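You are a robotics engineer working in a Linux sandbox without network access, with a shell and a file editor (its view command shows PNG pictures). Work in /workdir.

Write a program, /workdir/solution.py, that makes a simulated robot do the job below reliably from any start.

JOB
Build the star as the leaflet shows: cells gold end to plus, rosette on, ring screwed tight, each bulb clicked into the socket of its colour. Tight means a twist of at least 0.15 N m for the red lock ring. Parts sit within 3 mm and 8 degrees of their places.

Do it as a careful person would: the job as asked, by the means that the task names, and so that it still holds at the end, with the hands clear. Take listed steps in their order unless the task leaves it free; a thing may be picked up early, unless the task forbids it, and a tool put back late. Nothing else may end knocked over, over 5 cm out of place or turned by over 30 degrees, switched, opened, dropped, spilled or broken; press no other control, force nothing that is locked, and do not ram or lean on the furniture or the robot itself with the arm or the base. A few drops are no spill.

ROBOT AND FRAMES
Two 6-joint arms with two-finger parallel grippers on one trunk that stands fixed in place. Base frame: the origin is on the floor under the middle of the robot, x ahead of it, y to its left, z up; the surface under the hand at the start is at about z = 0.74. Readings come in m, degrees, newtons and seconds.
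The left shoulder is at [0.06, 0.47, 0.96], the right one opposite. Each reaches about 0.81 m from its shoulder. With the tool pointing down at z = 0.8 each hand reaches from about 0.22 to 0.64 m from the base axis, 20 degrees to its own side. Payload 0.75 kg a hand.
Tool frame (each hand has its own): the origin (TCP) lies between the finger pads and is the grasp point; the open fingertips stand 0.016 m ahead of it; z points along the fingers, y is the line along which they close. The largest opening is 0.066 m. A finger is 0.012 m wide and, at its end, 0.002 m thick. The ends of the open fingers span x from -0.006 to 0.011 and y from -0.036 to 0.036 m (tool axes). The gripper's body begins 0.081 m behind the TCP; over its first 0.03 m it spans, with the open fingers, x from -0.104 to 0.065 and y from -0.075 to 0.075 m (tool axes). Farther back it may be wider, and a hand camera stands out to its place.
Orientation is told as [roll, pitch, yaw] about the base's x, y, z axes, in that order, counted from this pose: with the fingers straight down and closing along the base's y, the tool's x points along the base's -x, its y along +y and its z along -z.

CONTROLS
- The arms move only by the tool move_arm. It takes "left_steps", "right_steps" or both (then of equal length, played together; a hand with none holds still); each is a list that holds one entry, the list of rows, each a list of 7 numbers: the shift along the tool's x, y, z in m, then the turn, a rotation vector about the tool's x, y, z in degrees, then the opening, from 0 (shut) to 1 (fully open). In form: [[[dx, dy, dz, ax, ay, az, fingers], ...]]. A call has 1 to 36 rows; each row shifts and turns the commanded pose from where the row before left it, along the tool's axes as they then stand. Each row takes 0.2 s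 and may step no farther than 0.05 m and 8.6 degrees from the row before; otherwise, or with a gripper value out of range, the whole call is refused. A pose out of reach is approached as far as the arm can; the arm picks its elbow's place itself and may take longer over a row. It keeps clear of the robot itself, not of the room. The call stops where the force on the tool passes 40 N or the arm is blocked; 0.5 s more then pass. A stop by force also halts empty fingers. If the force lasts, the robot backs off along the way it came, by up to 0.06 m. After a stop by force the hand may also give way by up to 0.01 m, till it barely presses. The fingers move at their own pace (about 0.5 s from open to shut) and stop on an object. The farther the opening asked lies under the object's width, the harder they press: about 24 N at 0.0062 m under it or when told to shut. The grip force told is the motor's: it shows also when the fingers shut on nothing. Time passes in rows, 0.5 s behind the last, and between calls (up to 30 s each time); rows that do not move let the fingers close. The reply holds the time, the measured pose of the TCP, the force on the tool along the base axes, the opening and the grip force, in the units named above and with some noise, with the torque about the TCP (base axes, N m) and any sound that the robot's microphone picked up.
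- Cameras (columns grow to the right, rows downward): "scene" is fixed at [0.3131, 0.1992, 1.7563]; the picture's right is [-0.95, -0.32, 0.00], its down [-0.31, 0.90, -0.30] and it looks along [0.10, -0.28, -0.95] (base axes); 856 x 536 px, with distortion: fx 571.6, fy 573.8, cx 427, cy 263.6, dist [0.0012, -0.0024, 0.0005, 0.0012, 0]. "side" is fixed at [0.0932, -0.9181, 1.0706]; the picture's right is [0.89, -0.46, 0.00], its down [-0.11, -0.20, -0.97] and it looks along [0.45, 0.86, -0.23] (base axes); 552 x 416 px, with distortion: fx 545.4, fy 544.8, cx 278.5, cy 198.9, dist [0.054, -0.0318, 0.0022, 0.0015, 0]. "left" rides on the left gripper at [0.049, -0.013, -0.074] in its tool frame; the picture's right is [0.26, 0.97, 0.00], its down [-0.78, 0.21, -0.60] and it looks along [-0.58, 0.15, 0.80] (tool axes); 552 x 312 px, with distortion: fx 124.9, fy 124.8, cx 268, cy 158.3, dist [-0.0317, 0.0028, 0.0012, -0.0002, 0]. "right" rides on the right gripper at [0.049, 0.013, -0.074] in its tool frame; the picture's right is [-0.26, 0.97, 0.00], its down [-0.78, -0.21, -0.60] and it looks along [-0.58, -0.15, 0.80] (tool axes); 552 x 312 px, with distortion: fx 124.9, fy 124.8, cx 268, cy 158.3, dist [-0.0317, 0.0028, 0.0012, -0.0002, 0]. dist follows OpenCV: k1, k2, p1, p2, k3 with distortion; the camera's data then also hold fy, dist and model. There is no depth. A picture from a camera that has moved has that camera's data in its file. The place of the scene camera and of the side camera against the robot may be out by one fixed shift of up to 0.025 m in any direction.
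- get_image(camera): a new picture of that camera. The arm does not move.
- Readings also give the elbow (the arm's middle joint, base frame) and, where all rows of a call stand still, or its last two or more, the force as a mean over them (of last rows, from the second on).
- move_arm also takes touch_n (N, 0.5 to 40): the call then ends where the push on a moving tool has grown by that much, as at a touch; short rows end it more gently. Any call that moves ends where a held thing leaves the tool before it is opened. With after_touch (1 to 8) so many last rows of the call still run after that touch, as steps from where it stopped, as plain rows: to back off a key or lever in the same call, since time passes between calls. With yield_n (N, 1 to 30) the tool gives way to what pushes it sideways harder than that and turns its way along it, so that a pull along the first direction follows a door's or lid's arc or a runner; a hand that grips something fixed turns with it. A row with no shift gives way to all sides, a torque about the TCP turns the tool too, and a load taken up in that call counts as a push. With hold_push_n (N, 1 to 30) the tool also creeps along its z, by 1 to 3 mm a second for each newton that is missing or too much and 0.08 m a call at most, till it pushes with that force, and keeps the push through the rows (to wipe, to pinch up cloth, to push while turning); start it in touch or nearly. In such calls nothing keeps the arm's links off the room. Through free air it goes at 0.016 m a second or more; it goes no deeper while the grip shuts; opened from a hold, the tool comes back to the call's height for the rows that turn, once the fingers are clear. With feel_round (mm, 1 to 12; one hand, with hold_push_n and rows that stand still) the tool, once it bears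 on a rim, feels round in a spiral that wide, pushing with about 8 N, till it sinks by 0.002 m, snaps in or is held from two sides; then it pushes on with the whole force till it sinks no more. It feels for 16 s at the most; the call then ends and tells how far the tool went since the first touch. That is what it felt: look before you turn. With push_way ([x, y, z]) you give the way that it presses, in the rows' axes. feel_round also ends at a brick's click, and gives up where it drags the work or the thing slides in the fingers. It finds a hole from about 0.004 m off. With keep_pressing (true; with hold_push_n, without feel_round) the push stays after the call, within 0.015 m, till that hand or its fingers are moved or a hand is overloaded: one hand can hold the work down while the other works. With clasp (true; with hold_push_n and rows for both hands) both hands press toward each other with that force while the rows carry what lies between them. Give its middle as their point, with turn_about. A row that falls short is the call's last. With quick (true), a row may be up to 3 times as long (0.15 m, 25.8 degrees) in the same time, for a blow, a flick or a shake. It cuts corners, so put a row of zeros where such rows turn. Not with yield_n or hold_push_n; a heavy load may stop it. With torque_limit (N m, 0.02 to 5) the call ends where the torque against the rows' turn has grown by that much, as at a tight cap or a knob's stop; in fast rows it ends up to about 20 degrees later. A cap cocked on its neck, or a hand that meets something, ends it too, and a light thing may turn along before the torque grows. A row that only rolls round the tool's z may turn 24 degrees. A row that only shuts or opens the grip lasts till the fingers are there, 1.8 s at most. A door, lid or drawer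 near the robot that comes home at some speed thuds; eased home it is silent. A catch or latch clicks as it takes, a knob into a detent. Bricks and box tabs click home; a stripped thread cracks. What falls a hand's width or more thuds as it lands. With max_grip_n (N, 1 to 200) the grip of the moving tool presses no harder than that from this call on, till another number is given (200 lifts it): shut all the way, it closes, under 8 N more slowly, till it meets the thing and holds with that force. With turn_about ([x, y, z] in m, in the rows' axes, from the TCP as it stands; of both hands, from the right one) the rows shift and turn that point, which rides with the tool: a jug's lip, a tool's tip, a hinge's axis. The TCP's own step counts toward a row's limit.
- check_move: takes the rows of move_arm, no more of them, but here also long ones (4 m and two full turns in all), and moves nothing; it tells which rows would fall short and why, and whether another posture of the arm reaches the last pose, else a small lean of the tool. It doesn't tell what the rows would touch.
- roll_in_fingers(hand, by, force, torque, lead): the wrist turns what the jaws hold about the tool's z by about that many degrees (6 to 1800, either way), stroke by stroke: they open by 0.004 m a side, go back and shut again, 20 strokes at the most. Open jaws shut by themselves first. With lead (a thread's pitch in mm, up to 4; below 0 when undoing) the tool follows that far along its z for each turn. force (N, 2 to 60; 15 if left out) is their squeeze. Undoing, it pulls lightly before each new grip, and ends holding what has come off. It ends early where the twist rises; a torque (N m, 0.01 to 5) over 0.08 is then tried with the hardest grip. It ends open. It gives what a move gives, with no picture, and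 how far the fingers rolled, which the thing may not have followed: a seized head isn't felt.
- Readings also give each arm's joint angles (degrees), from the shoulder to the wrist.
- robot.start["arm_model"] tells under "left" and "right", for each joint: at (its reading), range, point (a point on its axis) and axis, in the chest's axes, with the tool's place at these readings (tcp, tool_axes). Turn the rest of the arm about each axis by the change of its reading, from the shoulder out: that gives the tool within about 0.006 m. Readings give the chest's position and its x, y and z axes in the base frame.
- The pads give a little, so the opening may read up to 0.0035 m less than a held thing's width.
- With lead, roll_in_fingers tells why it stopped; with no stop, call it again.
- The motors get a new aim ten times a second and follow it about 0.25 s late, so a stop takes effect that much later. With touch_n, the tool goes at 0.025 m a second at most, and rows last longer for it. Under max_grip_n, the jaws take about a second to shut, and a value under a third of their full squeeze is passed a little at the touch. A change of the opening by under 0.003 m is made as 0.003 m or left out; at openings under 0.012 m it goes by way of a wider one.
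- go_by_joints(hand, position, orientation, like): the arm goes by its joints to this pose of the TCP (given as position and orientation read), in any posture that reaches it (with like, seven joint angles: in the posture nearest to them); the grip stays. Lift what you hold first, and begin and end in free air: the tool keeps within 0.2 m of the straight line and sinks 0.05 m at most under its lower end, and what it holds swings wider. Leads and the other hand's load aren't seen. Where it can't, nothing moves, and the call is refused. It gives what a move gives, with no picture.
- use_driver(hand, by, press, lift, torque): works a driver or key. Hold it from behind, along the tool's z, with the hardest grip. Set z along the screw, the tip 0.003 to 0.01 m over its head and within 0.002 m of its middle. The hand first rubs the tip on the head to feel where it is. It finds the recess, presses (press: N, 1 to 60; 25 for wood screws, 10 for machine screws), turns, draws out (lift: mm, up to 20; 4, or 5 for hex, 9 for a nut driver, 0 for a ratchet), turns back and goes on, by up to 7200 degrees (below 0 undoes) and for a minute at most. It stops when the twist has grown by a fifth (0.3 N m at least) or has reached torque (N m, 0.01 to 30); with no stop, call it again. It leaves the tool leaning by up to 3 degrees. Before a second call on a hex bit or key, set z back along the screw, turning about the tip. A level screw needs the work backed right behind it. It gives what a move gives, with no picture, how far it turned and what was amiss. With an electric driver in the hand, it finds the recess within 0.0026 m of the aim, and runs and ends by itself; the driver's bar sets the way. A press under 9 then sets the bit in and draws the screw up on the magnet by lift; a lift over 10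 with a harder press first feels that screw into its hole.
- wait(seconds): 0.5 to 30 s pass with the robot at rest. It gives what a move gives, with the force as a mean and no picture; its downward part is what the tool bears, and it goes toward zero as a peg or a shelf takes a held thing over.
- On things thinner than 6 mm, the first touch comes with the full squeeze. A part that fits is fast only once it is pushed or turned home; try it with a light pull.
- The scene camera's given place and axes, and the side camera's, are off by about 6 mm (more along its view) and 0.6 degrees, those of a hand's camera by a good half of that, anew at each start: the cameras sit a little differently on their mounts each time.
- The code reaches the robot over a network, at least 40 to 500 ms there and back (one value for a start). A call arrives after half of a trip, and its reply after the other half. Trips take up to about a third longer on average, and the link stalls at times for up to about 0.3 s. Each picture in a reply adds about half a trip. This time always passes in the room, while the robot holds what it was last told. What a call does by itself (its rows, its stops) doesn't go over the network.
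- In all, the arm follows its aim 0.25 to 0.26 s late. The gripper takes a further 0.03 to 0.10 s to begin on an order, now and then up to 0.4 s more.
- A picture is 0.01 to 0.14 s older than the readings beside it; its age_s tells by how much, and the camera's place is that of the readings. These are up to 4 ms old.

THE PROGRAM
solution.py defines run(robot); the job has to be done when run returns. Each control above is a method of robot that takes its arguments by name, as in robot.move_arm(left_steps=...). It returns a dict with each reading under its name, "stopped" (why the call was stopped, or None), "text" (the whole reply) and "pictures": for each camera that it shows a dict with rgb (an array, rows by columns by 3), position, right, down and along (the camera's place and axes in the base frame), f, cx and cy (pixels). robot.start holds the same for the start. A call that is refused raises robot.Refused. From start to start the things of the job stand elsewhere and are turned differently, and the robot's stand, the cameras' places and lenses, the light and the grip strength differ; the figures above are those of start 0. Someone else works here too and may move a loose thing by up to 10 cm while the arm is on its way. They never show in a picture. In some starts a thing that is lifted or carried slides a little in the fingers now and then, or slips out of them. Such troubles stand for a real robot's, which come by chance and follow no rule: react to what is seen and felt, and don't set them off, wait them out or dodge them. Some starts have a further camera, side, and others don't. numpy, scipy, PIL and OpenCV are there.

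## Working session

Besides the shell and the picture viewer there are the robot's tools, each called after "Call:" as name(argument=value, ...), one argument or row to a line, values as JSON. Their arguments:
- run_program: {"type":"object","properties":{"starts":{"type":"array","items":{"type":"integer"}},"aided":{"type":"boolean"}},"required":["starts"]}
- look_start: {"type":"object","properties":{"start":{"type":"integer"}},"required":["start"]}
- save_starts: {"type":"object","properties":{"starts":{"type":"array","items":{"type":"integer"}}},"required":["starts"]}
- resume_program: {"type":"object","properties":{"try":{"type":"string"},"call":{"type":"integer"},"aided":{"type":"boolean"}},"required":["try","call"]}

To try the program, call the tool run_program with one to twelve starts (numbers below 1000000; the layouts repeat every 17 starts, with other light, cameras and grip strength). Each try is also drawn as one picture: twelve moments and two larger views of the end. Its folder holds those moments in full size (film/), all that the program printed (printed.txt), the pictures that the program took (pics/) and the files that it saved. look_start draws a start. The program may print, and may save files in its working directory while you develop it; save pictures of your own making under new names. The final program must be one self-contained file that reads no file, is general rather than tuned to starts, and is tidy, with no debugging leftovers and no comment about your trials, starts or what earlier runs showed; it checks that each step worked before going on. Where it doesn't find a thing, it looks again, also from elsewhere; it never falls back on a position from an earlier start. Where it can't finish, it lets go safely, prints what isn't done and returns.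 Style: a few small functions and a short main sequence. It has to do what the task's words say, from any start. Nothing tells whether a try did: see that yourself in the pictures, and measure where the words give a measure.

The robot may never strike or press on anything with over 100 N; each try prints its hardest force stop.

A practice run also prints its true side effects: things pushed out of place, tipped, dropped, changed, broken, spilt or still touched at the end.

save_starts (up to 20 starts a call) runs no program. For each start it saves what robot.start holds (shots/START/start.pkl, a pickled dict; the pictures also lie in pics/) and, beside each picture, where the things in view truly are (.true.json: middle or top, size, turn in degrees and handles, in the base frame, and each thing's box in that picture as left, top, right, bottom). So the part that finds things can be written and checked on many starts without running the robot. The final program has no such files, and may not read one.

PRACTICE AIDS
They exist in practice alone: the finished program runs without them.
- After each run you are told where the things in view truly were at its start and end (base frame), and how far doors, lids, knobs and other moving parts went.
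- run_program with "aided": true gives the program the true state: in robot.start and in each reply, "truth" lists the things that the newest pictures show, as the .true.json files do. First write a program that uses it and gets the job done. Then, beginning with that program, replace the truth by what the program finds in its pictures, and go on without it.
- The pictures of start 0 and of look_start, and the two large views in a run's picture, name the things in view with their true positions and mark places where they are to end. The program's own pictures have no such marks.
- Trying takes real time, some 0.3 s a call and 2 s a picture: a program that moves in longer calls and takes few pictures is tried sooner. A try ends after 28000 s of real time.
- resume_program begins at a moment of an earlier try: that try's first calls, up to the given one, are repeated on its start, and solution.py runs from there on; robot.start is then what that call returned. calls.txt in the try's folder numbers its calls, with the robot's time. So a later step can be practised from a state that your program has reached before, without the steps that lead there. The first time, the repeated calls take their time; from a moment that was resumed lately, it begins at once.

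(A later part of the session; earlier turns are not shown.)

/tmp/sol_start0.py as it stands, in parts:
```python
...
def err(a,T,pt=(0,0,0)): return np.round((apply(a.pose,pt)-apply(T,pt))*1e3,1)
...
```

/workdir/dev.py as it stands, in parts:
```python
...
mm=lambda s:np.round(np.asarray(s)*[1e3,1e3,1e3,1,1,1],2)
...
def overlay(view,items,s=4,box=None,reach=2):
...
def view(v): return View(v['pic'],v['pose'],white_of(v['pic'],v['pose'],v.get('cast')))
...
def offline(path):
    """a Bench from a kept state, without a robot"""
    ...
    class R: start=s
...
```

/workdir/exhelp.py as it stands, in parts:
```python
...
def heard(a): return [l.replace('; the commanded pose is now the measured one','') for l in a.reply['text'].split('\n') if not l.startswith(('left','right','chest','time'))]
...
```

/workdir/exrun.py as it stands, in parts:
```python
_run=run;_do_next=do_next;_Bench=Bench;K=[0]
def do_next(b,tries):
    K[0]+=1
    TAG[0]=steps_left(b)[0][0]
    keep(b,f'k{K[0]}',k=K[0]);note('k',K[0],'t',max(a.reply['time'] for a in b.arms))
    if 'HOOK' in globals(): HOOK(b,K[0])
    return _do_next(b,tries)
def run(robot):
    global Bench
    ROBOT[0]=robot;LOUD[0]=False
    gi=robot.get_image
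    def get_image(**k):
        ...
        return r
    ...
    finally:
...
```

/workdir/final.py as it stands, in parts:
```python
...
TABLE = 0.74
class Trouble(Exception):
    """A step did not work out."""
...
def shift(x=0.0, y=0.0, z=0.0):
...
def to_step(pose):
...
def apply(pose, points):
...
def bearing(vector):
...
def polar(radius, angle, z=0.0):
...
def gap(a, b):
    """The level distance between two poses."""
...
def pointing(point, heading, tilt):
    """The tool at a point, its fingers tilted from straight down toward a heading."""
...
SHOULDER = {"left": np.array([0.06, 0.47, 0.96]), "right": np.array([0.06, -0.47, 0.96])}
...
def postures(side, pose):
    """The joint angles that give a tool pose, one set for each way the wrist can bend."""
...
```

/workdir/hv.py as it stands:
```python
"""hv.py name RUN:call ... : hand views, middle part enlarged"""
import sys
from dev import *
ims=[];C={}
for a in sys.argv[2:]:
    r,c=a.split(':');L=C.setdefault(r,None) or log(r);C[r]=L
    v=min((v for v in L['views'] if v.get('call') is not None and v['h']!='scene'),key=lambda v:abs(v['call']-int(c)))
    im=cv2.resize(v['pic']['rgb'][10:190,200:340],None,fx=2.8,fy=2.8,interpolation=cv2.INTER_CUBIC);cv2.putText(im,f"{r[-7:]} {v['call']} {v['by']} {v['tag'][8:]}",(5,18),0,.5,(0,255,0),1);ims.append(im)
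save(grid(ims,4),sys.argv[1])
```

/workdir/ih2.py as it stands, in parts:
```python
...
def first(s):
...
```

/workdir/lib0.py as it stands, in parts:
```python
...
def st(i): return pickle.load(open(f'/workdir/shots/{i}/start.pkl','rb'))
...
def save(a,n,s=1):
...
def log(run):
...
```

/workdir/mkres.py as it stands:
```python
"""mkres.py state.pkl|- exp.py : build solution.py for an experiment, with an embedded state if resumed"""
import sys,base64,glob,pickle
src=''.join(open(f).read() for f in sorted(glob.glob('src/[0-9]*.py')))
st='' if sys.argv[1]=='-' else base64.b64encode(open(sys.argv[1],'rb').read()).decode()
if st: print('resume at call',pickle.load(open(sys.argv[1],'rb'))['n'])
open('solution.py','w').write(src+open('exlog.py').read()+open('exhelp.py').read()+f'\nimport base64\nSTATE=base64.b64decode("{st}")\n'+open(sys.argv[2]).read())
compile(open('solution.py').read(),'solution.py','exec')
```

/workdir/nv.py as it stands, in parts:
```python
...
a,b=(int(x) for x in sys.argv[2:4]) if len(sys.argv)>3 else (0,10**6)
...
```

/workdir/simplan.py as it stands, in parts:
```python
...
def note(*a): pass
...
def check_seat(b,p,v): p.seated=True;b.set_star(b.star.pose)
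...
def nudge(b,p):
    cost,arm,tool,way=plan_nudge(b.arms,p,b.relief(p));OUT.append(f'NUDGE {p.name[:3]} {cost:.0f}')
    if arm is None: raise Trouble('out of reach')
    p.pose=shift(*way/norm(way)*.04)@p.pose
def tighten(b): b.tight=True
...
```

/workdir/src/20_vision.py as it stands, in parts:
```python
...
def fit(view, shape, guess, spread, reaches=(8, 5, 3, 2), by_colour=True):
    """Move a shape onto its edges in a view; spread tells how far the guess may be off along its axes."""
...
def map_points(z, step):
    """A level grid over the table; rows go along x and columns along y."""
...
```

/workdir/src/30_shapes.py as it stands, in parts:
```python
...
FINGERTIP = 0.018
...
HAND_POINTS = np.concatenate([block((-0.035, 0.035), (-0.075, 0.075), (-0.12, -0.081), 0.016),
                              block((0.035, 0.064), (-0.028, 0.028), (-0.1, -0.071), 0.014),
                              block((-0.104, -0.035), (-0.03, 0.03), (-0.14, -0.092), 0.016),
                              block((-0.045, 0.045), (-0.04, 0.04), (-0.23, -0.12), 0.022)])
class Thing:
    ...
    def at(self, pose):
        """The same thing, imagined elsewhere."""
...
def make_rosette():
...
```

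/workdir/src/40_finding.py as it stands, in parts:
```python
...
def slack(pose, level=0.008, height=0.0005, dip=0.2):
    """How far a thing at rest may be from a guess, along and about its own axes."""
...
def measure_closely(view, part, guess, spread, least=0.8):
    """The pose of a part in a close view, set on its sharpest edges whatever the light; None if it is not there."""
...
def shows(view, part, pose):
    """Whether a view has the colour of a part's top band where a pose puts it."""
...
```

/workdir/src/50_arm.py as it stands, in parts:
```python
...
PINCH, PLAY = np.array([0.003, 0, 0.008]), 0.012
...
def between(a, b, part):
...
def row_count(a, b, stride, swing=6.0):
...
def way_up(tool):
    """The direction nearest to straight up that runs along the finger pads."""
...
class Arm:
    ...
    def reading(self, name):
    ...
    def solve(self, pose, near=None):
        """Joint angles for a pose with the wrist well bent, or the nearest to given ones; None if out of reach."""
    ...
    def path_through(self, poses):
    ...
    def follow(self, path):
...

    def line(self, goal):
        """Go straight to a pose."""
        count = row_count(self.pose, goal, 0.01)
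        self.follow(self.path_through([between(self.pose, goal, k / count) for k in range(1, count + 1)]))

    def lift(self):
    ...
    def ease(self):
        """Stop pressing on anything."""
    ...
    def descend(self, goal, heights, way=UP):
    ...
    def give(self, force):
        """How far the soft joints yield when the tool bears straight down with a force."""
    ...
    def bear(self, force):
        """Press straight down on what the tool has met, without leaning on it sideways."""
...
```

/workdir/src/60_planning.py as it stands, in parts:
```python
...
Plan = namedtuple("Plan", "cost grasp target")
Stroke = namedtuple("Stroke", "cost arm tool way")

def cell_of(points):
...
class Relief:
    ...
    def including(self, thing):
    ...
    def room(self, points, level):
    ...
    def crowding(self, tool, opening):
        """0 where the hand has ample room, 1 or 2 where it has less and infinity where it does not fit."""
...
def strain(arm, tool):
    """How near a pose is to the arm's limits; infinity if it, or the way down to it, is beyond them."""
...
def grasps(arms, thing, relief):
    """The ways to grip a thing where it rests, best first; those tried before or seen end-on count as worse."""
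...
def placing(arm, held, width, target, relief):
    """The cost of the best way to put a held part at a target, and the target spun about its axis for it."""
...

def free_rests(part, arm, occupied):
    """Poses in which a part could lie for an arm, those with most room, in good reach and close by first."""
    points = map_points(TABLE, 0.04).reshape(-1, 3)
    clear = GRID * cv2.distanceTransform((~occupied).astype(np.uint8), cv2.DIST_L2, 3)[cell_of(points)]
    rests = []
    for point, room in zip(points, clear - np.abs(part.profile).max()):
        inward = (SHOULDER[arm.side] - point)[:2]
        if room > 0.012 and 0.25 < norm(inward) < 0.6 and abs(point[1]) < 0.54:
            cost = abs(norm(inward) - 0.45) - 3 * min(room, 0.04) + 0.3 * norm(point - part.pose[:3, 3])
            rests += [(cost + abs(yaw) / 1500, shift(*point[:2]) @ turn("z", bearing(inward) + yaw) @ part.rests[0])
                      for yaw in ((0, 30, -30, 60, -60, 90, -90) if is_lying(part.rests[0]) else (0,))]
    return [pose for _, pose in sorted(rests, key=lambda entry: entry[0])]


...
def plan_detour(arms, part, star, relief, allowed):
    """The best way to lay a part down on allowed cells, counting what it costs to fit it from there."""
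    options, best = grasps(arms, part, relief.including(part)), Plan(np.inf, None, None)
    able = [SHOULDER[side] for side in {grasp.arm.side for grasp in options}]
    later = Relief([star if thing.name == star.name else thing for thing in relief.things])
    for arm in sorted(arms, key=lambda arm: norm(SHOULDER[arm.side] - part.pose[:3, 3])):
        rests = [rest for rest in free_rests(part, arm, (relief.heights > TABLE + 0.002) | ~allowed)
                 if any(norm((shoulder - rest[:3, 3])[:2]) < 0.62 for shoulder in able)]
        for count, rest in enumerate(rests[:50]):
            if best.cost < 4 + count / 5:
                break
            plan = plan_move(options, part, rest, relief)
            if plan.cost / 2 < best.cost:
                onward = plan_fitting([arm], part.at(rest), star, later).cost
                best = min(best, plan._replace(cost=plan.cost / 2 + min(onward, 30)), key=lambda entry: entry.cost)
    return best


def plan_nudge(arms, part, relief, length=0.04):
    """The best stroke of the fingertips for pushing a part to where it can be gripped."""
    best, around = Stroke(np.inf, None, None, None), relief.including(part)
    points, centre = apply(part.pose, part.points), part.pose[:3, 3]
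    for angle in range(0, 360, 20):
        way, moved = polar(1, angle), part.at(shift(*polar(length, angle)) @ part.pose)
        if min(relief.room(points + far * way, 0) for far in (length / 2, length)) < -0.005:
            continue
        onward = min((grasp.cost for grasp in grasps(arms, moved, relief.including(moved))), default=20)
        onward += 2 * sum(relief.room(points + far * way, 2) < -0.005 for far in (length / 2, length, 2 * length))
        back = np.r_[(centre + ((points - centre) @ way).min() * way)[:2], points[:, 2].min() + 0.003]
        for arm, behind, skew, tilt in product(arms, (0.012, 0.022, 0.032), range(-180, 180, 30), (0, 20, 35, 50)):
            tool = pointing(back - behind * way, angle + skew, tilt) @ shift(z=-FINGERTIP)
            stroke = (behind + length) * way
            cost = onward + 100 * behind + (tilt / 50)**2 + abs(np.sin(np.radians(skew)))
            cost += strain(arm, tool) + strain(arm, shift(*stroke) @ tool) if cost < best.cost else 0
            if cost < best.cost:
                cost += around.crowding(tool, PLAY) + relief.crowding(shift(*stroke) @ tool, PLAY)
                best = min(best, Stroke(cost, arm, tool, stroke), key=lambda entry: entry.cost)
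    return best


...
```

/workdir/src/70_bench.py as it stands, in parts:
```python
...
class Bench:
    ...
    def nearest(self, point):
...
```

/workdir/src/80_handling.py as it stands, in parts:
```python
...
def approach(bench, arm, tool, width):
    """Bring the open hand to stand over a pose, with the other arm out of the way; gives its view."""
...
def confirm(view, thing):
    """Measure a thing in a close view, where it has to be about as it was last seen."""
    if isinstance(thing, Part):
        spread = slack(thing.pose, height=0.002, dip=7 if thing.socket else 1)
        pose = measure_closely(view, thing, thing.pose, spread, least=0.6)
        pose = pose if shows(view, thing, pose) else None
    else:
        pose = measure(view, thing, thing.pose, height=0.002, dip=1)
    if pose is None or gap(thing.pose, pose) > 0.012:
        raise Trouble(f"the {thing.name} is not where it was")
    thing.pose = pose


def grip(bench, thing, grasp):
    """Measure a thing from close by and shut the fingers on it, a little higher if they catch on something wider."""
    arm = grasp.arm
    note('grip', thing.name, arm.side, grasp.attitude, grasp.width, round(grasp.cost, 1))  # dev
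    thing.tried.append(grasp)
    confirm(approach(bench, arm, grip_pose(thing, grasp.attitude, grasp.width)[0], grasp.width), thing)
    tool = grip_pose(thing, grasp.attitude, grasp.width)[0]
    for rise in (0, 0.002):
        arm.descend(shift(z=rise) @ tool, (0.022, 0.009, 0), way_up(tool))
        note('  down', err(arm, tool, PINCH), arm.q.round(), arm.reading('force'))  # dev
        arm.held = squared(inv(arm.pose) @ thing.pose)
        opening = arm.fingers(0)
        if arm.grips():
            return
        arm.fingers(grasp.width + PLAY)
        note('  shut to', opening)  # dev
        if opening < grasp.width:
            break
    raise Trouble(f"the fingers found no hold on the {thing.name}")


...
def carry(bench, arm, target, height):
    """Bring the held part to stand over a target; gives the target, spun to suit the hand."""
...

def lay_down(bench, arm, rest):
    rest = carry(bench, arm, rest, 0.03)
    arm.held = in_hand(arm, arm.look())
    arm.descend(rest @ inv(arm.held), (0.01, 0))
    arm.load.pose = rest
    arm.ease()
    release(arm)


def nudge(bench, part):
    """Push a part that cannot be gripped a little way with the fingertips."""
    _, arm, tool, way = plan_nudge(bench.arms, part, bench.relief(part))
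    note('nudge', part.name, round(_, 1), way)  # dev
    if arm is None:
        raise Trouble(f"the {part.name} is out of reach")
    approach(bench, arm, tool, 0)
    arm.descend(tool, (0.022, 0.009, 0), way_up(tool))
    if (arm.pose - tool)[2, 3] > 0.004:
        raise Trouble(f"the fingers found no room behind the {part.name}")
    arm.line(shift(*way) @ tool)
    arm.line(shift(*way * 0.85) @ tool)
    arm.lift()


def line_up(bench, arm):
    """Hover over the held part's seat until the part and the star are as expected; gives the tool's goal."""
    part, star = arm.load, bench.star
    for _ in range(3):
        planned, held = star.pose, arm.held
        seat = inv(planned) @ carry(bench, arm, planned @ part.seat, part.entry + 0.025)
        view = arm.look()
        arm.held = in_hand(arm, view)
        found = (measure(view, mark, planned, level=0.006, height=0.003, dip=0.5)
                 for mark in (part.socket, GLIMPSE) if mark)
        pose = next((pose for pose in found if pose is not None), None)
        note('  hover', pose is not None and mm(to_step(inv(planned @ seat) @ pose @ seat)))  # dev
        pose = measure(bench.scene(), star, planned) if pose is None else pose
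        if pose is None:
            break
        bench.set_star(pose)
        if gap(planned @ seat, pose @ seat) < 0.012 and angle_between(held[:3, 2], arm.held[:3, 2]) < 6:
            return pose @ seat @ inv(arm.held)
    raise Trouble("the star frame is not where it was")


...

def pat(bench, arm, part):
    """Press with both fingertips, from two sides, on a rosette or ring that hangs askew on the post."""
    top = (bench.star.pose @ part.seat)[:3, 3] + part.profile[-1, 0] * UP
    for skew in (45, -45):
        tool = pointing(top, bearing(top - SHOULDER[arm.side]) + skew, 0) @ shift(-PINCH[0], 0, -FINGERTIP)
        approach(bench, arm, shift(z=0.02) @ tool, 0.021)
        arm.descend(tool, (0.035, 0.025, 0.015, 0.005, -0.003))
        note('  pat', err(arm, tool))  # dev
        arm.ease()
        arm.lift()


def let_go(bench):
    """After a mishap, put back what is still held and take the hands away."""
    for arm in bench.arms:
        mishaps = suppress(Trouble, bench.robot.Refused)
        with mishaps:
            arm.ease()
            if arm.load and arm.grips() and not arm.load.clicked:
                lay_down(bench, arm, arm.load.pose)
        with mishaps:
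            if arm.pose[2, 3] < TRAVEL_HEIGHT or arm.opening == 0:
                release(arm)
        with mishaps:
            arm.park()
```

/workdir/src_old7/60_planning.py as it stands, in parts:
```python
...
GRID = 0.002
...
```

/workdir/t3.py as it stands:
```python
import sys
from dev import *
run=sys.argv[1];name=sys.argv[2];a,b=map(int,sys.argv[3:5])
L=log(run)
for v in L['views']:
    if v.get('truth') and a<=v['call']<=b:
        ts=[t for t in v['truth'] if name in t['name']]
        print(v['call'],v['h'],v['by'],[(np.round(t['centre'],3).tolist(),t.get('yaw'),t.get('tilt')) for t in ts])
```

```bash
cd /workdir; python3 - <<'EOF'
def sub(f,a,b):
    s=open(f).read();assert s.count(a)==1,(f,a,s.count(a));open(f,'w').write(s.replace(a,b))
H='src/80_handling.py';P='src/60_planning.py';J='src/90_job.py';A='src/50_arm.py'
sub(H,'''        spread = slack(thing.pose, height=0.002, dip=7 if thing.socket else 1)
        pose = measure_closely(view, thing, thing.pose, spread, least=0.6)
''','''        leans = thing.socket or 0.05 < abs(thing.pose[2, 2]) < 0.7
        pose = measure_closely(view, thing, thing.pose, slack(thing.pose, height=0.002, dip=7 if leans else 1), 0.6)
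''')
# lay down elsewhere
sub(P,'''def free_rests(part, arm, occupied):
    """Poses in which a part could lie for an arm, those with most room, in good reach and close by first."""
    points = map_points(TABLE, 0.04).reshape(-1, 3)
    clear = GRID * cv2.distanceTransform((~occupied).astype(np.uint8), cv2.DIST_L2, 3)[cell_of(points)]
''','''def free_rests(part, arm, relief, allowed):
    """Poses on allowed cells in which a part could lie; those with most room, in good reach and close by first."""
    points, free = map_points(TABLE, 0.04).reshape(-1, 3), allowed & (relief.heights < TABLE + 0.002)
    clear = GRID * cv2.distanceTransform(free.astype(np.uint8), cv2.DIST_L2, 3)[cell_of(points)]
''')
sub(P,"free_rests(part, arm, (relief.heights > TABLE + 0.002) | ~allowed)","free_rests(part, arm, relief, allowed)")
sub(H,'''def lay_down(bench, arm, rest):
    rest = carry(bench, arm, rest, 0.03)
''','''def lay_down(bench, arm, rest):
    """Put the held part down in a pose or, if the hand has no room for that, somewhere else."""
    relief = bench.relief(arm.load)
    rests = [rest, *free_rests(arm.load, arm, relief, bench.bare)[:50]]
    rest = next((pose for pose in rests if placing(arm, arm.held, arm.width, pose, relief)[0] < np.inf), rest)
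    rest = carry(bench, arm, rest, 0.03)
''')
# drag
sub(P,'Stroke = namedtuple("Stroke", "cost arm tool way")','Stroke = namedtuple("Stroke", "cost arm tool way force", defaults=(np.inf, None, None, None, 0))')
sub(P,'''def plan_nudge(arms, part, relief, length=0.04):
    """The best stroke of the fingertips for pushing a part to where it can be gripped."""
    best, around = Stroke(np.inf, None, None, None), relief.including(part)
''','''def plan_drag(arm, part, relief, length=0.06):
    """The best stroke for drawing a far part nearer, with the fingertips pressed on its near edge."""
    best, points, centre = Stroke(), apply(part.pose, part.points), part.pose[:3, 3]
    heading = bearing(centre - SHOULDER[arm.side])
    depths = (points - centre) @ polar(1, heading)
    for inset, tilt, skew in product((0.018, 0.014, 0.01, 0.006), (40, 45, 50, 54), (0, 25, -25, 50, -50)):
        depth, way = depths.min() + inset, polar(-length, heading + skew)
        spot = centre * [1, 1, 0] + polar(depth, heading, points[depths < depth, 2].max())
        tool = pointing(spot, heading, tilt) @ shift(-0.008, 0, -FINGERTIP)
        cost = strain(arm, tool) - 300 * inset + (skew / 25)**2 + 10 * (relief.room(points + way, 0) < -0.005)
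        cost += relief.crowding(tool, PLAY) + relief.crowding(shift(*way) @ tool, PLAY)
        best = min(best, Stroke(cost, arm, tool, way, 3), key=lambda entry: entry.cost)
    return best


def plan_push(arms, part, relief, length=0.04):
    """The best stroke of the fingertips for pushing a part to where it can be gripped."""
    best, around = Stroke(), relief.including(part)
''')
sub(H,'''    """Push a part that cannot be gripped a little way with the fingertips."""
    _, arm, tool, way = plan_nudge(bench.arms, part, bench.relief(part))
''','''    """Move a part that cannot be gripped a little way with the fingertips: drag a far one, push any other."""
    arm, relief = bench.nearest(part.pose[:3, 3]), bench.relief(part)
    far = gap(part.pose, shift(*SHOULDER[arm.side])) > 0.7
    _, arm, tool, way, force = plan_drag(arm, part, relief) if far else plan_push(bench.arms, part, relief)
''')
sub(H,'''    if (arm.pose - tool)[2, 3] > 0.004:
        raise Trouble(f"the fingers found no room behind the {part.name}")
    arm.line(shift(*way) @ tool)
    arm.line(shift(*way * 0.85) @ tool)
''','''    note('  down', err(arm, tool, PINCH), arm.q.round(), arm.reading('force'))  # dev
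    if not force and (arm.pose - tool)[2, 3] > 0.004:
        raise Trouble(f"the fingers found no room behind the {part.name}")
    arm.line(shift(*way) @ tool, force)
    note('  end', err(arm, shift(*way) @ tool, PINCH), arm.q.round(), arm.reading('force'))  # dev
    arm.line(shift(*way * 0.85) @ tool)
''')
sub(A,'''    def line(self, goal):
        """Go straight to a pose."""
        count = row_count(self.pose, goal, 0.01)
        self.follow(self.path_through([between(self.pose, goal, k / count) for k in range(1, count + 1)]))
''','''    def line(self, goal, force=0):
        """Go straight to a pose, bearing down with a force on the way."""
        count = row_count(self.pose, goal, 0.01)
        path = self.path_through([between(self.pose, goal, k / count) for k in range(1, count + 1)])
        self.follow([q + self.give(force) for q in path])
''')
# press in
sub(H,'''def let_go(bench):''','''def press_in(bench, cell):
    """Press a cell that lies loose on its holder home with both fingertips."""
    relief, tips = bench.relief(), shift(-PINCH[0], 0, -FINGERTIP - cell.width / 2)
    tools = [pointing(cell.pose[:3, 3], bearing(cell.pose[:, 2]) + side, tilt) @ tips
             for side, tilt in product((90, -90), (0, 10, 20))]
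    arm, tool = min(product(bench.arms, tools),
                    key=lambda pair: strain(*pair) + relief.crowding(shift(z=0.006) @ pair[1], 0.016))
    approach(bench, arm, tool, 0.004)
    arm.descend(tool, (0.022, 0.009, 0), way_up(tool))
    for harder in (0, 5, 10):
        if not cell.clicked:
            before = err(arm, tool, PINCH)  # dev
            with suppress(Trouble):
                arm.bear(cell.push + harder)
            cell.clicked = "snap" in arm.reply["text"]
            note('  pressed in', before, err(arm, tool, PINCH), arm.reading('force'), heard(arm))  # dev
            arm.ease()
    arm.lift()


def let_go(bench):''')
sub(J,'''        pat(bench, arm, part)
        check_seat(bench, part, approach(bench, arm, lookout, 0.05))
''','''        pat(bench, arm, part)
        check_seat(bench, part, approach(bench, arm, lookout, 0.05))
    if part in bench.cells and not part.seated and shows(view, part, part.pose):
        press_in(bench, part)
        check_seat(bench, part, approach(bench, arm, lookout, 0.05))
''')
s=open('simplan.py').read().replace("cost,arm,tool,way=plan_nudge(b.arms,p,b.relief(p))","cost,arm,tool,way,_=plan_push(b.arms,p,b.relief(p))");open('simplan.py','w').write(s)
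EOF
python3 nv.py 050_start136 120 175 | head -40; cat > t9.py <<'EOF'
from dev import *
b=offline('runs/050_start136/k8.pkl');p=b.rosette;print(p.pose[:3,3]);a=b.nearest(p.pose[:3,3])
for d in (.0,-.02,-.04,-.06,.005,.01):
    q=p.at(shift(*polar(d,bearing(p.pose[:3,3]-SHOULDER[a.side])))@p.pose);s=plan_drag(a,q,b.relief(p));g=grasps(b.arms,q,b.relief(p).including(q))
    print(d,round(gap(q.pose,shift(*SHOULDER[a.side])),3),s.cost,s.arm and (a.solve(s.tool).round(),gap(s.tool@shift(.008,0,.018),q.pose),s.way),g and g[0].cost)
EOF
python3 t9.py
```

```text
[121] down [-0.4 0.5 0.1] [-39. 33. 104. 0. 43. 32.] [-8.5, 6.3, 4.8]
[124] close second cell 0.5 0.88 [-1.5 0.1 0.6 0.7 -1. 0.]
[124] carry 1.2 [392.9 41.9 762.9]
[126] close second cell 0.54 0.93 [-0.7 0.2 0.4 -0.4 -1.2 0.]
[126] hover [-1.5 -0.1 0.6 -0.1 0.1 0.1]
[129] in [0.7 -0.3 7.]
[131] pressed [0.8 -0.4 5.] [-0.1 0.8 1.] True [5.1, -5.9, 14.1] ['heard: snap']
[135] close second cell 0.74 0.87 [0.8 -1. -1.8 0.9 6.2 -0.]
[135] seat [0.8 -1. -1.8 0.9 6.2 -0.] True True
[135] k 6 t 334.9
[137] ===== fit the rosette
[137] plan rosette 4.9
[137] grip rosette left (340, 45, 0) 0.0446 4.1
[140] close rosette 0.11 0.33 [2.1 3.8 0.4 0.3 -0.3 0.]
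[140] TROUBLE the rosette is not where it was
[145] k 7 t 361.9
[146] ===== fit the rosette
[146] plan rosette inf
[146] detour inf
[146] nudge rosette inf None
[146] TROUBLE the rosette is out of reach
[148] k 8 t 365.7
[149] ===== fit the rosette
[149] plan rosette inf
[149] detour inf
[149] nudge rosette inf None
[149] TROUBLE the rosette is out of reach
[151] k 9 t 369.3
[152] ===== fit the rosette
[152] plan rosette inf
[152] detour inf
[152] nudge rosette inf None
[152] TROUBLE the rosette is out of reach
[154] k 10 t 373.1
[155] ===== fit the rosette
[155] plan rosette inf
[155] detour inf
[155] nudge rosette inf None
[155] TROUBLE the rosette is out of reach
[157] k 11 t 376.8
[0.8  0.19 0.74]
0.0 0.793 inf None []
-0.02 0.773 -1.5008506062381661 (array([-21.,  68.,  45.,   0.,  23.,  -0.]), np.float64(0.04699865957698194), array([-0.06,  0.02,  0.  ])) []
-0.04 0.753 -3.8710749404531377 (array([-21.,  66.,  46.,   0.,  28.,  -0.]), np.float64(0.04299865957698188), array([-0.06,  0.02,  0.  ])) []
-0.06 0.733 -4.461879326288691 (array([-21.,  61.,  57.,   0.,  22.,  -0.]), np.float64(0.04299865957698188), array([-0.06,  0.02,  0.  ])) []
0.005 0.798 inf None []
0.01 0.803 inf None []
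```

```bash
cd /workdir; cat > t9.py <<'EOF'
from dev import *
b=offline('runs/050_start136/k8.pkl');p=b.rosette;a=b.nearest(p.pose[:3,3]);R=b.relief(p);print(a.offsets)
h=bearing(p.pose[:3,3]-SHOULDER[a.side])
for d in (.735,.74,.745,.75,.755):
  for t in (45,50,52,54,56):
    tool=pointing(SHOULDER[a.side]*[1,1,0]+polar(d,h,.745),h,t)@shift(-.008,0,-FINGERTIP)
    q=postures(a.side,tool);q=q and q[0].round(1)
    print(d,t,q,R.crowding(tool,PLAY),round(apply(tool,HAND_POINTS)[:,2].min()-TABLE,4))
print(st(0)['arm_model']['left'])
EOF
python3 t9.py
```

```text
[ 1.45 -0.52  0.39 -4.72  0.97  4.04]
0.735 45 [-21.   70.9  38.    0.   26.1  -0. ] 0 0.0283
0.735 50 [-21.   68.2  46.4   0.   15.4   0. ] 0 0.0193
0.735 52 [-21.   67.6  49.    0.   11.4  -0. ] 0 0.0157
0.735 54 [-21.   67.1  51.2  -0.    7.7   0. ] 0 0.012
0.735 56 [-21.   66.8  53.2   0.    4.   -0. ] 1 0.0083
0.74 45 [-21.   73.   33.6   0.   28.3  -0. ] 0 0.0283
0.74 50 [-21.   69.8  43.2  -0.   17.1   0. ] 0 0.0193
0.74 52 [-21.  69.  46.   0.  13.  -0.] 0 0.0157
0.74 54 [-21.   68.4  48.4  -0.    9.2   0. ] 0 0.012
0.74 56 [-21.   68.1  50.5  -0.    5.4  -0. ] 1 0.0083
0.745 45 [-21.   75.7  28.1   0.   31.2  -0. ] 0 0.0283
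0.745 50 [-21.   71.5  39.6   0.   19.   -0. ] 0 0.0193
0.745 52 [-21.   70.6  42.7   0.   14.8  -0. ] 0 0.0157
0.745 54 [-21.   69.9  45.3  -0.   10.8   0. ] 0 0.012
0.745 56 [-21.   69.4  47.6   0.    7.   -0. ] 1 0.0083
0.75 45 [-21.   79.9  19.5   0.   35.6  -0. ] 0 0.0283
0.75 50 [-21.   73.5  35.4   0.   21.1   0. ] 0 0.0193
0.75 52 [-21.   72.3  39.    0.   16.7  -0. ] 0 0.0157
0.75 54 [-21.   71.5  42.   -0.   12.5   0. ] 0 0.012
0.75 56 [-21.   70.9  44.5  -0.    8.6   0. ] 1 0.0083
0.755 45 [] 0 0.0283
0.755 50 [-21.   75.9  30.4  -0.   23.7   0. ] 0 0.0193
0.755 52 [-21.   74.3  34.8   0.   18.9   0. ] 0 0.0157
0.755 54 [-21.   73.3  38.2  -0.   14.5   0. ] 0 0.012
0.755 56 [-21.   72.5  41.1  -0.   10.4   0. ] 1 0.0083
{'at': [52.73, 21.06, 0.0, 66.09, 0.14, 93.53, 52.56], 'range': [[-175.0, 175.0], [-104.0, 70.0], [0.0, 0.0], [2.0, 178.0], [-175.0, 175.0], [-105.0, 126.0], [-175.0, 175.0]], 'point': [[0.06, 0.47, -0.048], [0.06, 0.47, 0.0], [0.06, 0.47, 0.0], [0.1589, 0.34, 0.2586], [0.2799, 0.181, 0.2685], [0.3404, 0.1015, 0.2735], [0.3394, 0.1024, 0.1688]], 'axis': [[0.0, 0.0, -1.0], [0.7958, 0.6055, 0.0], [0.0, 0.0, 0.0], [0.7958, 0.6055, 0.0], [-0.6048, 0.7948, -0.0498], [0.7959, 0.6054, -0.0024], [0.009, -0.008, 0.9999]], 'slides': [False, False, False, False, False, False, False], 'tcp': [0.3386, 0.1031, 0.0738], 'tool_axes': [[-1.0, 0.0023, 0.0083], [0.0024, 1.0, 0.0079], [-0.0082, 0.008, -0.9999]]}
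```

```bash
cd /workdir; python3 - <<'EOF'
def sub(f,a,b):
    s=open(f).read();assert s.count(a)==1,(f,a,s.count(a));open(f,'w').write(s.replace(a,b))
H='src/80_handling.py';P='src/60_planning.py'
sub(P,'"cost arm tool way force"','"cost arm start end force"')
s=open(P).read();a=s.index('    for inset, tilt, skew in product((0.018');b=s.index('def plan_push')
s=s[:a]+'''    for inset, tilt, skew in product((0.018, 0.014, 0.01, 0.007, 0.004), (45, 50, 52), (0, 25, -25, 50, -50)):
        depth, way = depths.min() + inset, polar(-length, heading + skew)
        spot = centre * [1, 1, 0] + polar(depth, heading, points[depths < depth, 2].max())
        start, end = (pointing(spot + part * way, heading, tilt - 15 * part) @ shift(-0.008, 0, -FINGERTIP)
                      for part in (0, 1))
        cost = strain(arm, shift(z=0.008) @ start) + relief.crowding(start, PLAY) + relief.crowding(end, PLAY)
        cost += (skew / 25)**2 - 500 * inset + 10 * (relief.room(points + way, 0) < -0.005)
        best = min(best, Stroke(cost, arm, start, end, 4), key=lambda entry: entry.cost)
    return best


'''+s[b:]
open(P,'w').write(s)
sub(P,'''            tool = pointing(back - behind * way, angle + skew, tilt) @ shift(z=-FINGERTIP)
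            stroke = (behind + length) * way
''','''            start = pointing(back - behind * way, angle + skew, tilt) @ shift(z=-FINGERTIP)
            end = shift(*(behind + length) * way) @ start
''')
sub(P,'''strain(arm, tool) + strain(arm, shift(*stroke) @ tool) if''','''strain(arm, start) + strain(arm, end) if''')
sub(P,'''around.crowding(tool, PLAY) + relief.crowding(shift(*stroke) @ tool, PLAY)
                best = min(best, Stroke(cost, arm, tool, stroke), key''','''around.crowding(start, PLAY) + relief.crowding(end, PLAY)
                best = min(best, Stroke(cost, arm, start, end), key''')
sub(P,'''(pointing(spot + part * way, heading, tilt - 15 * part) @ shift(-0.008, 0, -FINGERTIP)
                      for part in (0, 1))''','''(pointing(spot + k * way, heading, tilt - 15 * k) @ shift(-0.008, 0, -FINGERTIP) for k in (0, 1))''')
s=open(H).read();a=s.index('    _, arm, tool, way, force =');b=s.index('def line_up')
s=s[:a]+'''    _, arm, start, end, force = plan_drag(arm, part, relief) if far else plan_push(bench.arms, part, relief)
    note('nudge', part.name, round(_, 1), arm and mm(to_step(end) - to_step(start))[:3])  # dev
    if arm is None:
        raise Trouble(f"the {part.name} is out of reach")
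    approach(bench, arm, start, 0)
    arm.descend(start, (0.022, 0.009, 0), way_up(start))
    note('  down', err(arm, start, PINCH), arm.q.round(), arm.reading('force'))  # dev
    if not force and (arm.pose - start)[2, 3] > 0.004:
        raise Trouble(f"the fingers found no room behind the {part.name}")
    arm.line(end, force)
    note('  end', err(arm, end, PINCH), arm.q.round(), arm.reading('force'))  # dev
    arm.line(between(start, end, 0.85))
    arm.lift()


'''+s[b:]
open(H,'w').write(s)
s=open('simplan.py').read().replace("p.pose=shift(*way/norm(way)*.04)@p.pose","way=(way-tool)[:3,3];p.pose=shift(*way/norm(way)*.04)@p.pose");open('simplan.py','w').write(s)
EOF
cat > t9.py <<'EOF'
from dev import *
b=offline('runs/050_start136/k8.pkl');p=b.rosette;print(p.pose[:3,3]);a=b.nearest(p.pose[:3,3])
for d in (.0,-.02,-.04,-.06,-.07,.005,.01):
    q=p.at(shift(*polar(d,bearing(p.pose[:3,3]-SHOULDER[a.side])))@p.pose);s=plan_drag(a,q,b.relief(p));g=grasps(b.arms,q,b.relief(p).including(q))
    print(d,round(gap(q.pose,shift(*SHOULDER[a.side])),3),s.cost,s.arm and (postures(a.side,s.start)[0].round(),a.solve(s.end).round(),gap(s.start@shift(.008,0,.018),q.pose)),g and g[0].cost)
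EOF
python3 t9.py; python3 mkres.py runs/050_start136/k8.pkl exrun.py; sed -n 140,152p runs/050_start136/calls.txt | cut -c1-150
```

```text
[0.8  0.19 0.74]
0.0 0.793 10.156786951559301 (array([-21.,  70.,  44.,  -0.,  17.,   0.]), array([-21.,  60.,  55.,  -0.,  29.,   0.]), np.float64(0.053998659576981904)) []
-0.02 0.773 -6.172102680021436 (array([-21.,  69.,  42.,   0.,  24.,  -0.]), array([-21.,  61.,  52.,  -0.,  37.,   0.]), np.float64(0.04299865957698188)) []
-0.04 0.753 -7.300174369626719 (array([-21.,  63.,  54.,   0.,  18.,  -0.]), array([-21.,  56.,  61.,   0.,  32.,   0.]), np.float64(0.04299865957698188)) []
-0.06 0.733 -6.92230991333625 (array([-21.,  59.,  63.,   0.,  13.,   0.]), array([-21.,  52.,  70.,   0.,  28.,  -0.]), np.float64(0.04299865957698188)) []
-0.07 0.723 inf None 4.46060734092748
0.005 0.798 12.07415885260819 (array([-21.,  69.,  45.,  -0.,  13.,   0.]), array([-21.,  60.,  57.,   0.,  26.,  -0.]), np.float64(0.056998659576981914)) []
0.01 0.803 inf None []
resume at call 148
140 350.5 s get_image
141 351.9 s go_by_joints
142 353.2 s move_arm
143 355.1 s move_arm
144 360.6 s move_arm
145 361.9 s go_by_joints
146 362.3 s get_image
147 364.7 s go_by_joints
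148 365.7 s go_by_joints
149 366.1 s get_image
150 368.2 s go_by_joints
151 369.3 s go_by_joints
152 369.7 s get_image
```

```bash
cd /workdir; sed -i 's/(45, 50, 52), (0, 25, -25, 50, -50))/(35, 45, 50, 52), (0, 25, -25, 50, -50))/' src/60_planning.py; python3 t9.py | cut -c1-40; python3 mkres.py runs/050_start136/k8.pkl exrun.py; cat > exstop.py <<'EOF'
def HOOK(b,k):
    if k>=STOP: raise SystemExit
EOF
tail -c 300 solution.py; cat e24.py | head -30
```

```text
[0.8  0.19 0.74]
0.0 0.793 10.156786951559301 (array([-21
-0.02 0.773 -6.172102680021436 (array([-
-0.04 0.753 -7.300174369626719 (array([-
-0.06 0.733 -8.526476783631082 (array([-
-0.07 0.723 -8.770965506469091 (array([-
0.005 0.798 12.07415885260819 (array([-2
0.01 0.803 inf None []
resume at call 148
text'][-200:])
        return r
    robot.get_image=get_image
    if STATE:
        b,S=restore(robot);K[0]=S['k']-1;Bench=lambda r:b
    try: _run(robot)
    finally:
        for v in LOG: v['pic']=dict(v['pic'],rgb=cv2.imencode('.png',v['pic']['rgb'])[1])
        dump(truth=TR,base=BASE[0])
TR=[]
_run=run;_do_next=do_next;_Bench=Bench;K=[0]
def do_next(b,tries):
    K[0]+=1
    TAG[0]=steps_left(b)[0][0]
    keep(b,f'k{K[0]}',k=K[0]);note('k',K[0],'t',max(a.reply['time'] for a in b.arms))
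    if 'HOOK' in globals(): HOOK(b,K[0])
    return _do_next(b,tries)
def run(robot):
    global Bench
    ROBOT[0]=robot;LOUD[0]=False
    gi=robot.get_image
    def get_image(**k):
        r=gi(**k);TR.append((robot._n,k['camera'],r.get('truth'),r.get('time')))
        if 'heard' in r['text']: note('HEARD IN PICTURE',r['text'][-200:])
        return r
    robot.get_image=get_image
    if STATE:
        b,S=restore(robot);K[0]=S['k']-1;Bench=lambda r:b
    try: _run(robot)
    finally:
        for v in LOG: v['pic']=dict(v['pic'],rgb=cv2.imencode('.png',v['pic']['rgb'])[1])
        dump(truth=TR,base=BASE[0])
TR=[]

_follow=Arm.follow;DROPPED={};RNG=[None]
def follow(self,path):
    fr=[f.name for f in __import__('traceback').extract_stack()[-5:-1]]
    if RNG[0] is None: RNG[0]=np.random.default_rng(int(abs(self.robot.start['pictures']['scene']['position'][0])*1e6))
    if self.load and 'carry' in fr and 'travel' in fr and 'let_go' not in fr and self.load.name not in DROPPED:
        DROPPED[self.load.name]=1
```

```bash
cd /workdir; rm exstop.py; python3 - <<'EOF'
s=open('mkres.py').read()
s=s.replace("+open(sys.argv[2]).read())","+open(sys.argv[2]).read()+'STOP=lambda b,k:'+(sys.argv[3] if len(sys.argv)>3 else 'False')+'\\n')")
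open('mkres.py','w').write(s)
s=open('exrun.py').read()
s=s.replace("    if 'HOOK' in","    if STOP(b,K[0]): let_go(b);raise StopIteration\n    if 'HOOK' in").replace("    try: _run(robot)\n","    try: _run(robot)\n    except StopIteration: print('stopped early')\n")
open('exrun.py','w').write(s)
EOF
python3 mkres.py runs/050_start136/k8.pkl exrun.py 'b.rosette.seated or k>13'
```

```text
resume at call 148
```

Call:
resume_program(
  try="050_start136",
  call=148,
  aided=true,
)

```text
start 136: the program ran to its end; ended at 518 s after 70 calls; force stops 0; side effects: none; picture: runs/051_start136/film.png
truly, at the start (base frame, m): star frame middle [0.594, -0.065, 0.771], turned 179.0 degrees; gold rosette middle [0.713, 0.17, 0.746], turned 95.0 degrees; green bulb middle [0.405, -0.2, 0.751], turned 11.0 degrees; white bulb middle [0.593, -0.486, 0.751], turned 21.0 degrees; red bulb middle [0.422, -0.294, 0.751], turned -116.0 degrees; orange bulb middle [0.725, -0.36, 0.751], turned -97.0 degrees; blue bulb middle [0.346, -0.365, 0.751], turned -121.0 degrees; yellow bulb middle [0.692, -0.272, 0.751], turned -1.0 degrees; penlight cell middle [0.332, 0.161, 0.747], turned 37.0 degrees; penlight cell middle [0.388, 0.214, 0.747], turned 108.0 degrees; red lock ring middle [0.574, 0.287, 0.746], turned 98.0 degrees; cell rest middle [0.52, 0.19, 0.744], turned -90.0 degrees; bulb holder middle [0.56, -0.35, 0.749], turned -90.0 degrees
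truly, at the end (base frame, m): star frame middle [0.418, -0.003, 0.771], turned -157.0 degrees; gold rosette middle [0.801, 0.191, 0.746], turned 95.0 degrees; green bulb middle [0.405, -0.2, 0.751], turned 11.0 degrees; white bulb middle [0.593, -0.486, 0.751], turned 21.0 degrees; red bulb middle [0.422, -0.294, 0.751], turned -116.0 degrees; orange bulb middle [0.725, -0.36, 0.751], turned -97.0 degrees; blue bulb middle [0.346, -0.365, 0.751], turned -121.0 degrees; yellow bulb middle [0.692, -0.272, 0.751], turned -1.0 degrees; penlight cell middle [0.428, -0.028, 0.765], turned -157.0 degrees; penlight cell middle [0.397, 0.047, 0.766], turned -157.0 degrees; red lock ring middle [0.574, 0.287, 0.746], turned 98.0 degrees
stopped early
```

```bash
cd /workdir; python3 nv.py 051_start136 0 999; python3 t3.py 051_start136 rosette 0 999; python3 hv.py a 051_start136:153 051_start136:165 051_start136:177 051_start136:190
```

```text
[148] k 8 t 365.7
[149] ===== fit the rosette
[149] plan rosette inf
[149] detour inf
[149] nudge rosette 10.2 [-51.5 19.7 1.6]
[155] down [-0.3 -0.2 0.2] [-21. 69. 44. -1. 16. 1.] [-18.2, 6.7, 6.7]
[156] end [-1.5 -0.2 -3.6] [-21. 61. 55. -0. 29. 0.] [21.1, -8.5, -5.3]
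[158] k 9 t 384.6
[160] ===== fit the rosette
[160] plan rosette inf
[160] detour inf
[160] nudge rosette 10.1 [-51.5 19.7 1.6]
[166] down [0.2 1.1 -0.2] [-21. 70. 44. 1. 17. -1.] [-20.5, 9.3, 7.2]
[167] end [-1.1 0.3 -3.7] [-21. 60. 56. -0. 29. 0.] [19.5, -8.4, -6.9]
[169] k 10 t 409.2
[171] ===== fit the rosette
[171] plan rosette inf
[171] detour inf
[171] nudge rosette 10.1 [-51.5 19.7 1.6]
[177] down [-0.5 0.8 -0.1] [-21. 69. 44. 1. 17. -1.] [-20.3, 9.5, 7.5]
[178] end [-1.5 0.3 -3.9] [-21. 61. 55. 0. 30. 0.] [20.4, -8.6, -6.5]
[180] k 11 t 433.1
[182] ===== fit the rosette
[182] plan rosette inf
[182] detour inf
[182] nudge rosette 9.1 [-51.5 19.8 1.8]
[188] down [0.2 1. -0.1] [-21. 70. 45. 1. 14. -1.] [-19.0, 10.1, 7.3]
[189] end [-1.5 -0.3 -4.] [-21. 60. 57. -0. 26. 1.] [20.8, -9.1, -5.9]
[191] k 12 t 457.7
[193] ===== fit the rosette
[193] plan rosette inf
[193] detour inf
[193] nudge rosette 9.1 [-51.5 19.8 1.8]
[199] down [-0.1 0.5 0.2] [-21. 69. 45. 1. 14. -1.] [-19.8, 9.3, 7.9]
[200] end [-2.1 -0.2 -3.9] [-21. 60. 57. -0. 26. 1.] [17.0, -8.7, -6.8]
[202] k 13 t 482.4
[204] ===== fit the rosette
[204] plan rosette inf
[204] detour inf
[204] nudge rosette 9.1 [-51.5 19.8 1.8]
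[210] down [0.2 0.7 -0.4] [-21. 69. 45. 0. 14. -0.] [-20.6, 9.9, 7.7]
[211] end [-1.5 -0.7 -4.1] [-21. 60. 57. -0. 26. 0.] [21.2, -7.9, -6.9]
[213] k 14 t 506.9
149 scene overview [([0.802, 0.191, 0.746], 95.0, 0)]
152 left approach [([0.802, 0.191, 0.746], 95.0, 0)]
160 scene overview [([0.802, 0.191, 0.746], 95.0, 0)]
163 left approach [([0.802, 0.191, 0.746], 95.0, 0)]
171 scene overview [([0.802, 0.191, 0.746], 95.0, 0)]
174 left approach [([0.802, 0.191, 0.746], 95.0, 0)]
182 scene overview [([0.801, 0.191, 0.746], 95.0, 0)]
185 left approach [([0.801, 0.191, 0.746], 95.0, 0)]
193 scene overview [([0.801, 0.191, 0.746], 95.0, 0)]
196 left approach [([0.801, 0.191, 0.746], 95.0, 0)]
204 scene overview [([0.801, 0.191, 0.746], 95.0, 0)]
207 left approach [([0.801, 0.191, 0.746], 95.0, 0)]
```

```bash
cd /workdir; cat > t4.py <<'EOF'
from dev import *
L=log('051_start136');ims=[]
for c in (152,185):
    v=[v for v in L['views'] if v.get('call')==c][0];V=view(v);p=make_rosette();T=shift(.802,.191,.74)
    f=fit(V,p.shape,T,slack(T,height=.002,dip=1),(12,8,5,3,2));print(f.share,mm(to_step(f.pose)),mm(to_step(v['tool'])))
    ims.append(overlay(V,[(p.shape,T)],3,(130,0,400,200)))
save(np.hstack(ims),'a')
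b=offline('runs/051_start136/k9.pkl');print(b.rosette.pose[:3,3])
EOF
python3 t4.py; ls runs/051_start136/film
```

```text
0.4523809523809524 [795.51 188.34 740.67  -0.23  -0.95  -0.02] [740.1  208.68 797.64  23.89 128.87 -10.95]
0.5595238095238095 [796.31 187.99 740.69  -0.03  -0.27  -0.03] [742.   207.26 799.69  23.42 126.68 -11.14]
[0.8  0.19 0.74]
00_0s.png
01_27s.png
02_55s.png
03_88s.png
04_126s.png
05_158s.png
06_212s.png
07_275s.png
08_344s.png
09_415s.png
10_463s.png
11_518s.png
```

View /workdir/v/a.png

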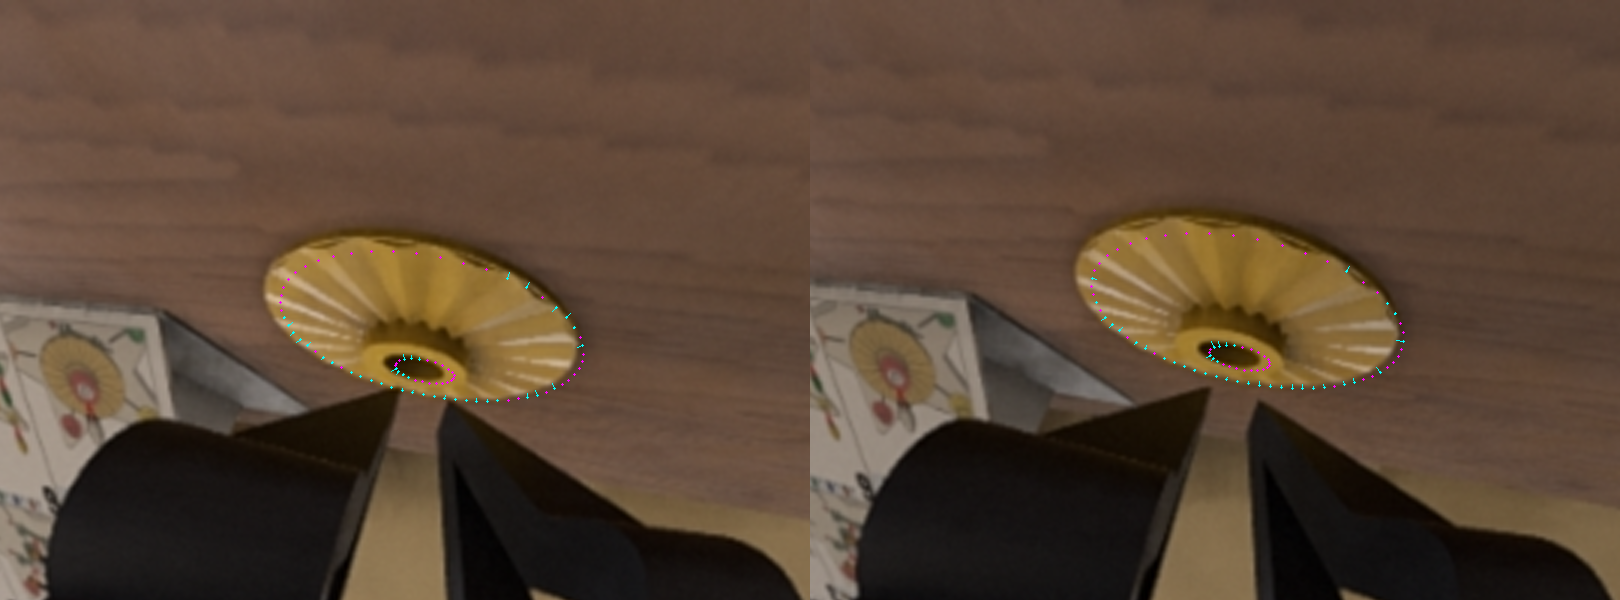

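```bash
cd /workdir; python3 - <<'EOF'
def sub(f,a,b):
    s=open(f).read();assert s.count(a)==1,(f,a,s.count(a));open(f,'w').write(s.replace(a,b))
H='src/80_handling.py'
sub(H,'''    arm.line(end, force)
''','''    arm.bear(force)
    note('  borne', err(arm, start, PINCH), arm.q.round(1), arm.aim.round(1), arm.reading('force'))  # dev
    arm.line(end, force)
''')
EOF
sed -i 's/Stroke(cost, arm, start, end, 4)/Stroke(cost, arm, start, end, 6)/' src/60_planning.py
python3 mkres.py runs/050_start136/k8.pkl exrun.py 'b.rosette.seated or k>10'
```

```text
resume at call 148
```

Call:
resume_program(
  try="050_start136",
  call=148,
  aided=true,
)

```text
start 136: the program ran to its end; ended at 451 s after 40 calls; force stops 0; side effects: none; picture: runs/052_start136/film.png
truly, at the start (base frame, m): star frame middle [0.594, -0.065, 0.771], turned 179.0 degrees; gold rosette middle [0.713, 0.17, 0.746], turned 95.0 degrees; green bulb middle [0.405, -0.2, 0.751], turned 11.0 degrees; white bulb middle [0.593, -0.486, 0.751], turned 21.0 degrees; red bulb middle [0.422, -0.294, 0.751], turned -116.0 degrees; orange bulb middle [0.725, -0.36, 0.751], turned -97.0 degrees; blue bulb middle [0.346, -0.365, 0.751], turned -121.0 degrees; yellow bulb middle [0.692, -0.272, 0.751], turned -1.0 degrees; penlight cell middle [0.332, 0.161, 0.747], turned 37.0 degrees; penlight cell middle [0.388, 0.214, 0.747], turned 108.0 degrees; red lock ring middle [0.574, 0.287, 0.746], turned 98.0 degrees; cell rest middle [0.52, 0.19, 0.744], turned -90.0 degrees; bulb holder middle [0.56, -0.35, 0.749], turned -90.0 degrees
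truly, at the end (base frame, m): star frame middle [0.418, -0.003, 0.771], turned -157.0 degrees; gold rosette middle [0.802, 0.191, 0.746], turned 95.0 degrees; green bulb middle [0.405, -0.2, 0.751], turned 11.0 degrees; white bulb middle [0.593, -0.486, 0.751], turned 21.0 degrees; red bulb middle [0.422, -0.294, 0.751], turned -116.0 degrees; orange bulb middle [0.725, -0.36, 0.751], turned -97.0 degrees; blue bulb middle [0.346, -0.365, 0.751], turned -121.0 degrees; yellow bulb middle [0.692, -0.272, 0.751], turned -1.0 degrees; penlight cell middle [0.428, -0.028, 0.765], turned -157.0 degrees; penlight cell middle [0.397, 0.047, 0.766], turned -157.0 degrees; red lock ring middle [0.574, 0.287, 0.746], turned 98.0 degrees
stopped early
```

```bash
cd /workdir; python3 nv.py 052_start136 0 999; python3 t3.py 052_start136 rosette 0 999
```

```text
[148] k 8 t 365.7
[149] ===== fit the rosette
[149] plan rosette inf
[149] detour inf
[149] nudge rosette 10.2 [-51.5 19.7 1.6]
[155] down [0.1 0. 0.1] [-21. 70. 44. 0. 17. 0.] [-21.8, 9.0, 6.9]
[156] borne [-0.6 0.7 -0.8] [-21. 69.3 44.5 0.7 16.1 -0.2] [-22.4 70.7 43.6 4.9 16.4 -4.] [13.0, -5.5, 7.6]
[157] end [-4.5 1. -3.6] [-21. 60. 57. 0. 29. 0.] [19.5, -8.9, -5.5]
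[159] k 9 t 386.7
[161] ===== fit the rosette
[161] plan rosette inf
[161] detour inf
[161] nudge rosette 10.2 [-51.5 19.7 1.6]
[167] down [-0. 0.1 -0.1] [-21. 70. 44. -0. 17. 0.] [-20.7, 9.9, 7.1]
[168] borne [-1.4 0.6 -1.1] [-21. 69.1 44.9 -0.2 15.8 0.5] [-22.4 70.7 43.7 4.7 16.4 -3.9] [14.9, -7.4, 7.5]
[169] end [-1.9 -0.3 -3.8] [-21. 61. 55. -0. 30. 0.] [18.8, -7.7, -4.1]
[171] k 10 t 412.9
[173] ===== fit the rosette
[173] plan rosette inf
[173] detour inf
[173] nudge rosette 10.4 [-51.5 19.8 1.8]
[179] down [-0.3 -0.5 0.6] [-21. 69. 46. -1. 13. 1.] [-16.7, 7.0, 7.1]
[180] borne [-1. -0.5 -1.] [-21. 68.8 46.6 -1.1 12.8 1.6] [-22.4 69.8 46.5 3.9 12.3 -3.1] [-6.4, 3.4, 11.5]
[181] end [-2.3 0.4 -3.8] [-21. 60. 58. -0. 26. 0.] [19.3, -8.1, -4.6]
[183] k 11 t 440.1
149 scene overview [([0.802, 0.191, 0.746], 95.0, 0)]
152 left approach [([0.802, 0.191, 0.746], 95.0, 0)]
161 scene overview [([0.802, 0.191, 0.746], 95.0, 0)]
164 left approach [([0.802, 0.191, 0.746], 95.0, 0)]
173 scene overview [([0.802, 0.191, 0.746], 95.0, 0)]
176 left approach [([0.802, 0.191, 0.746], 95.0, 0)]
```

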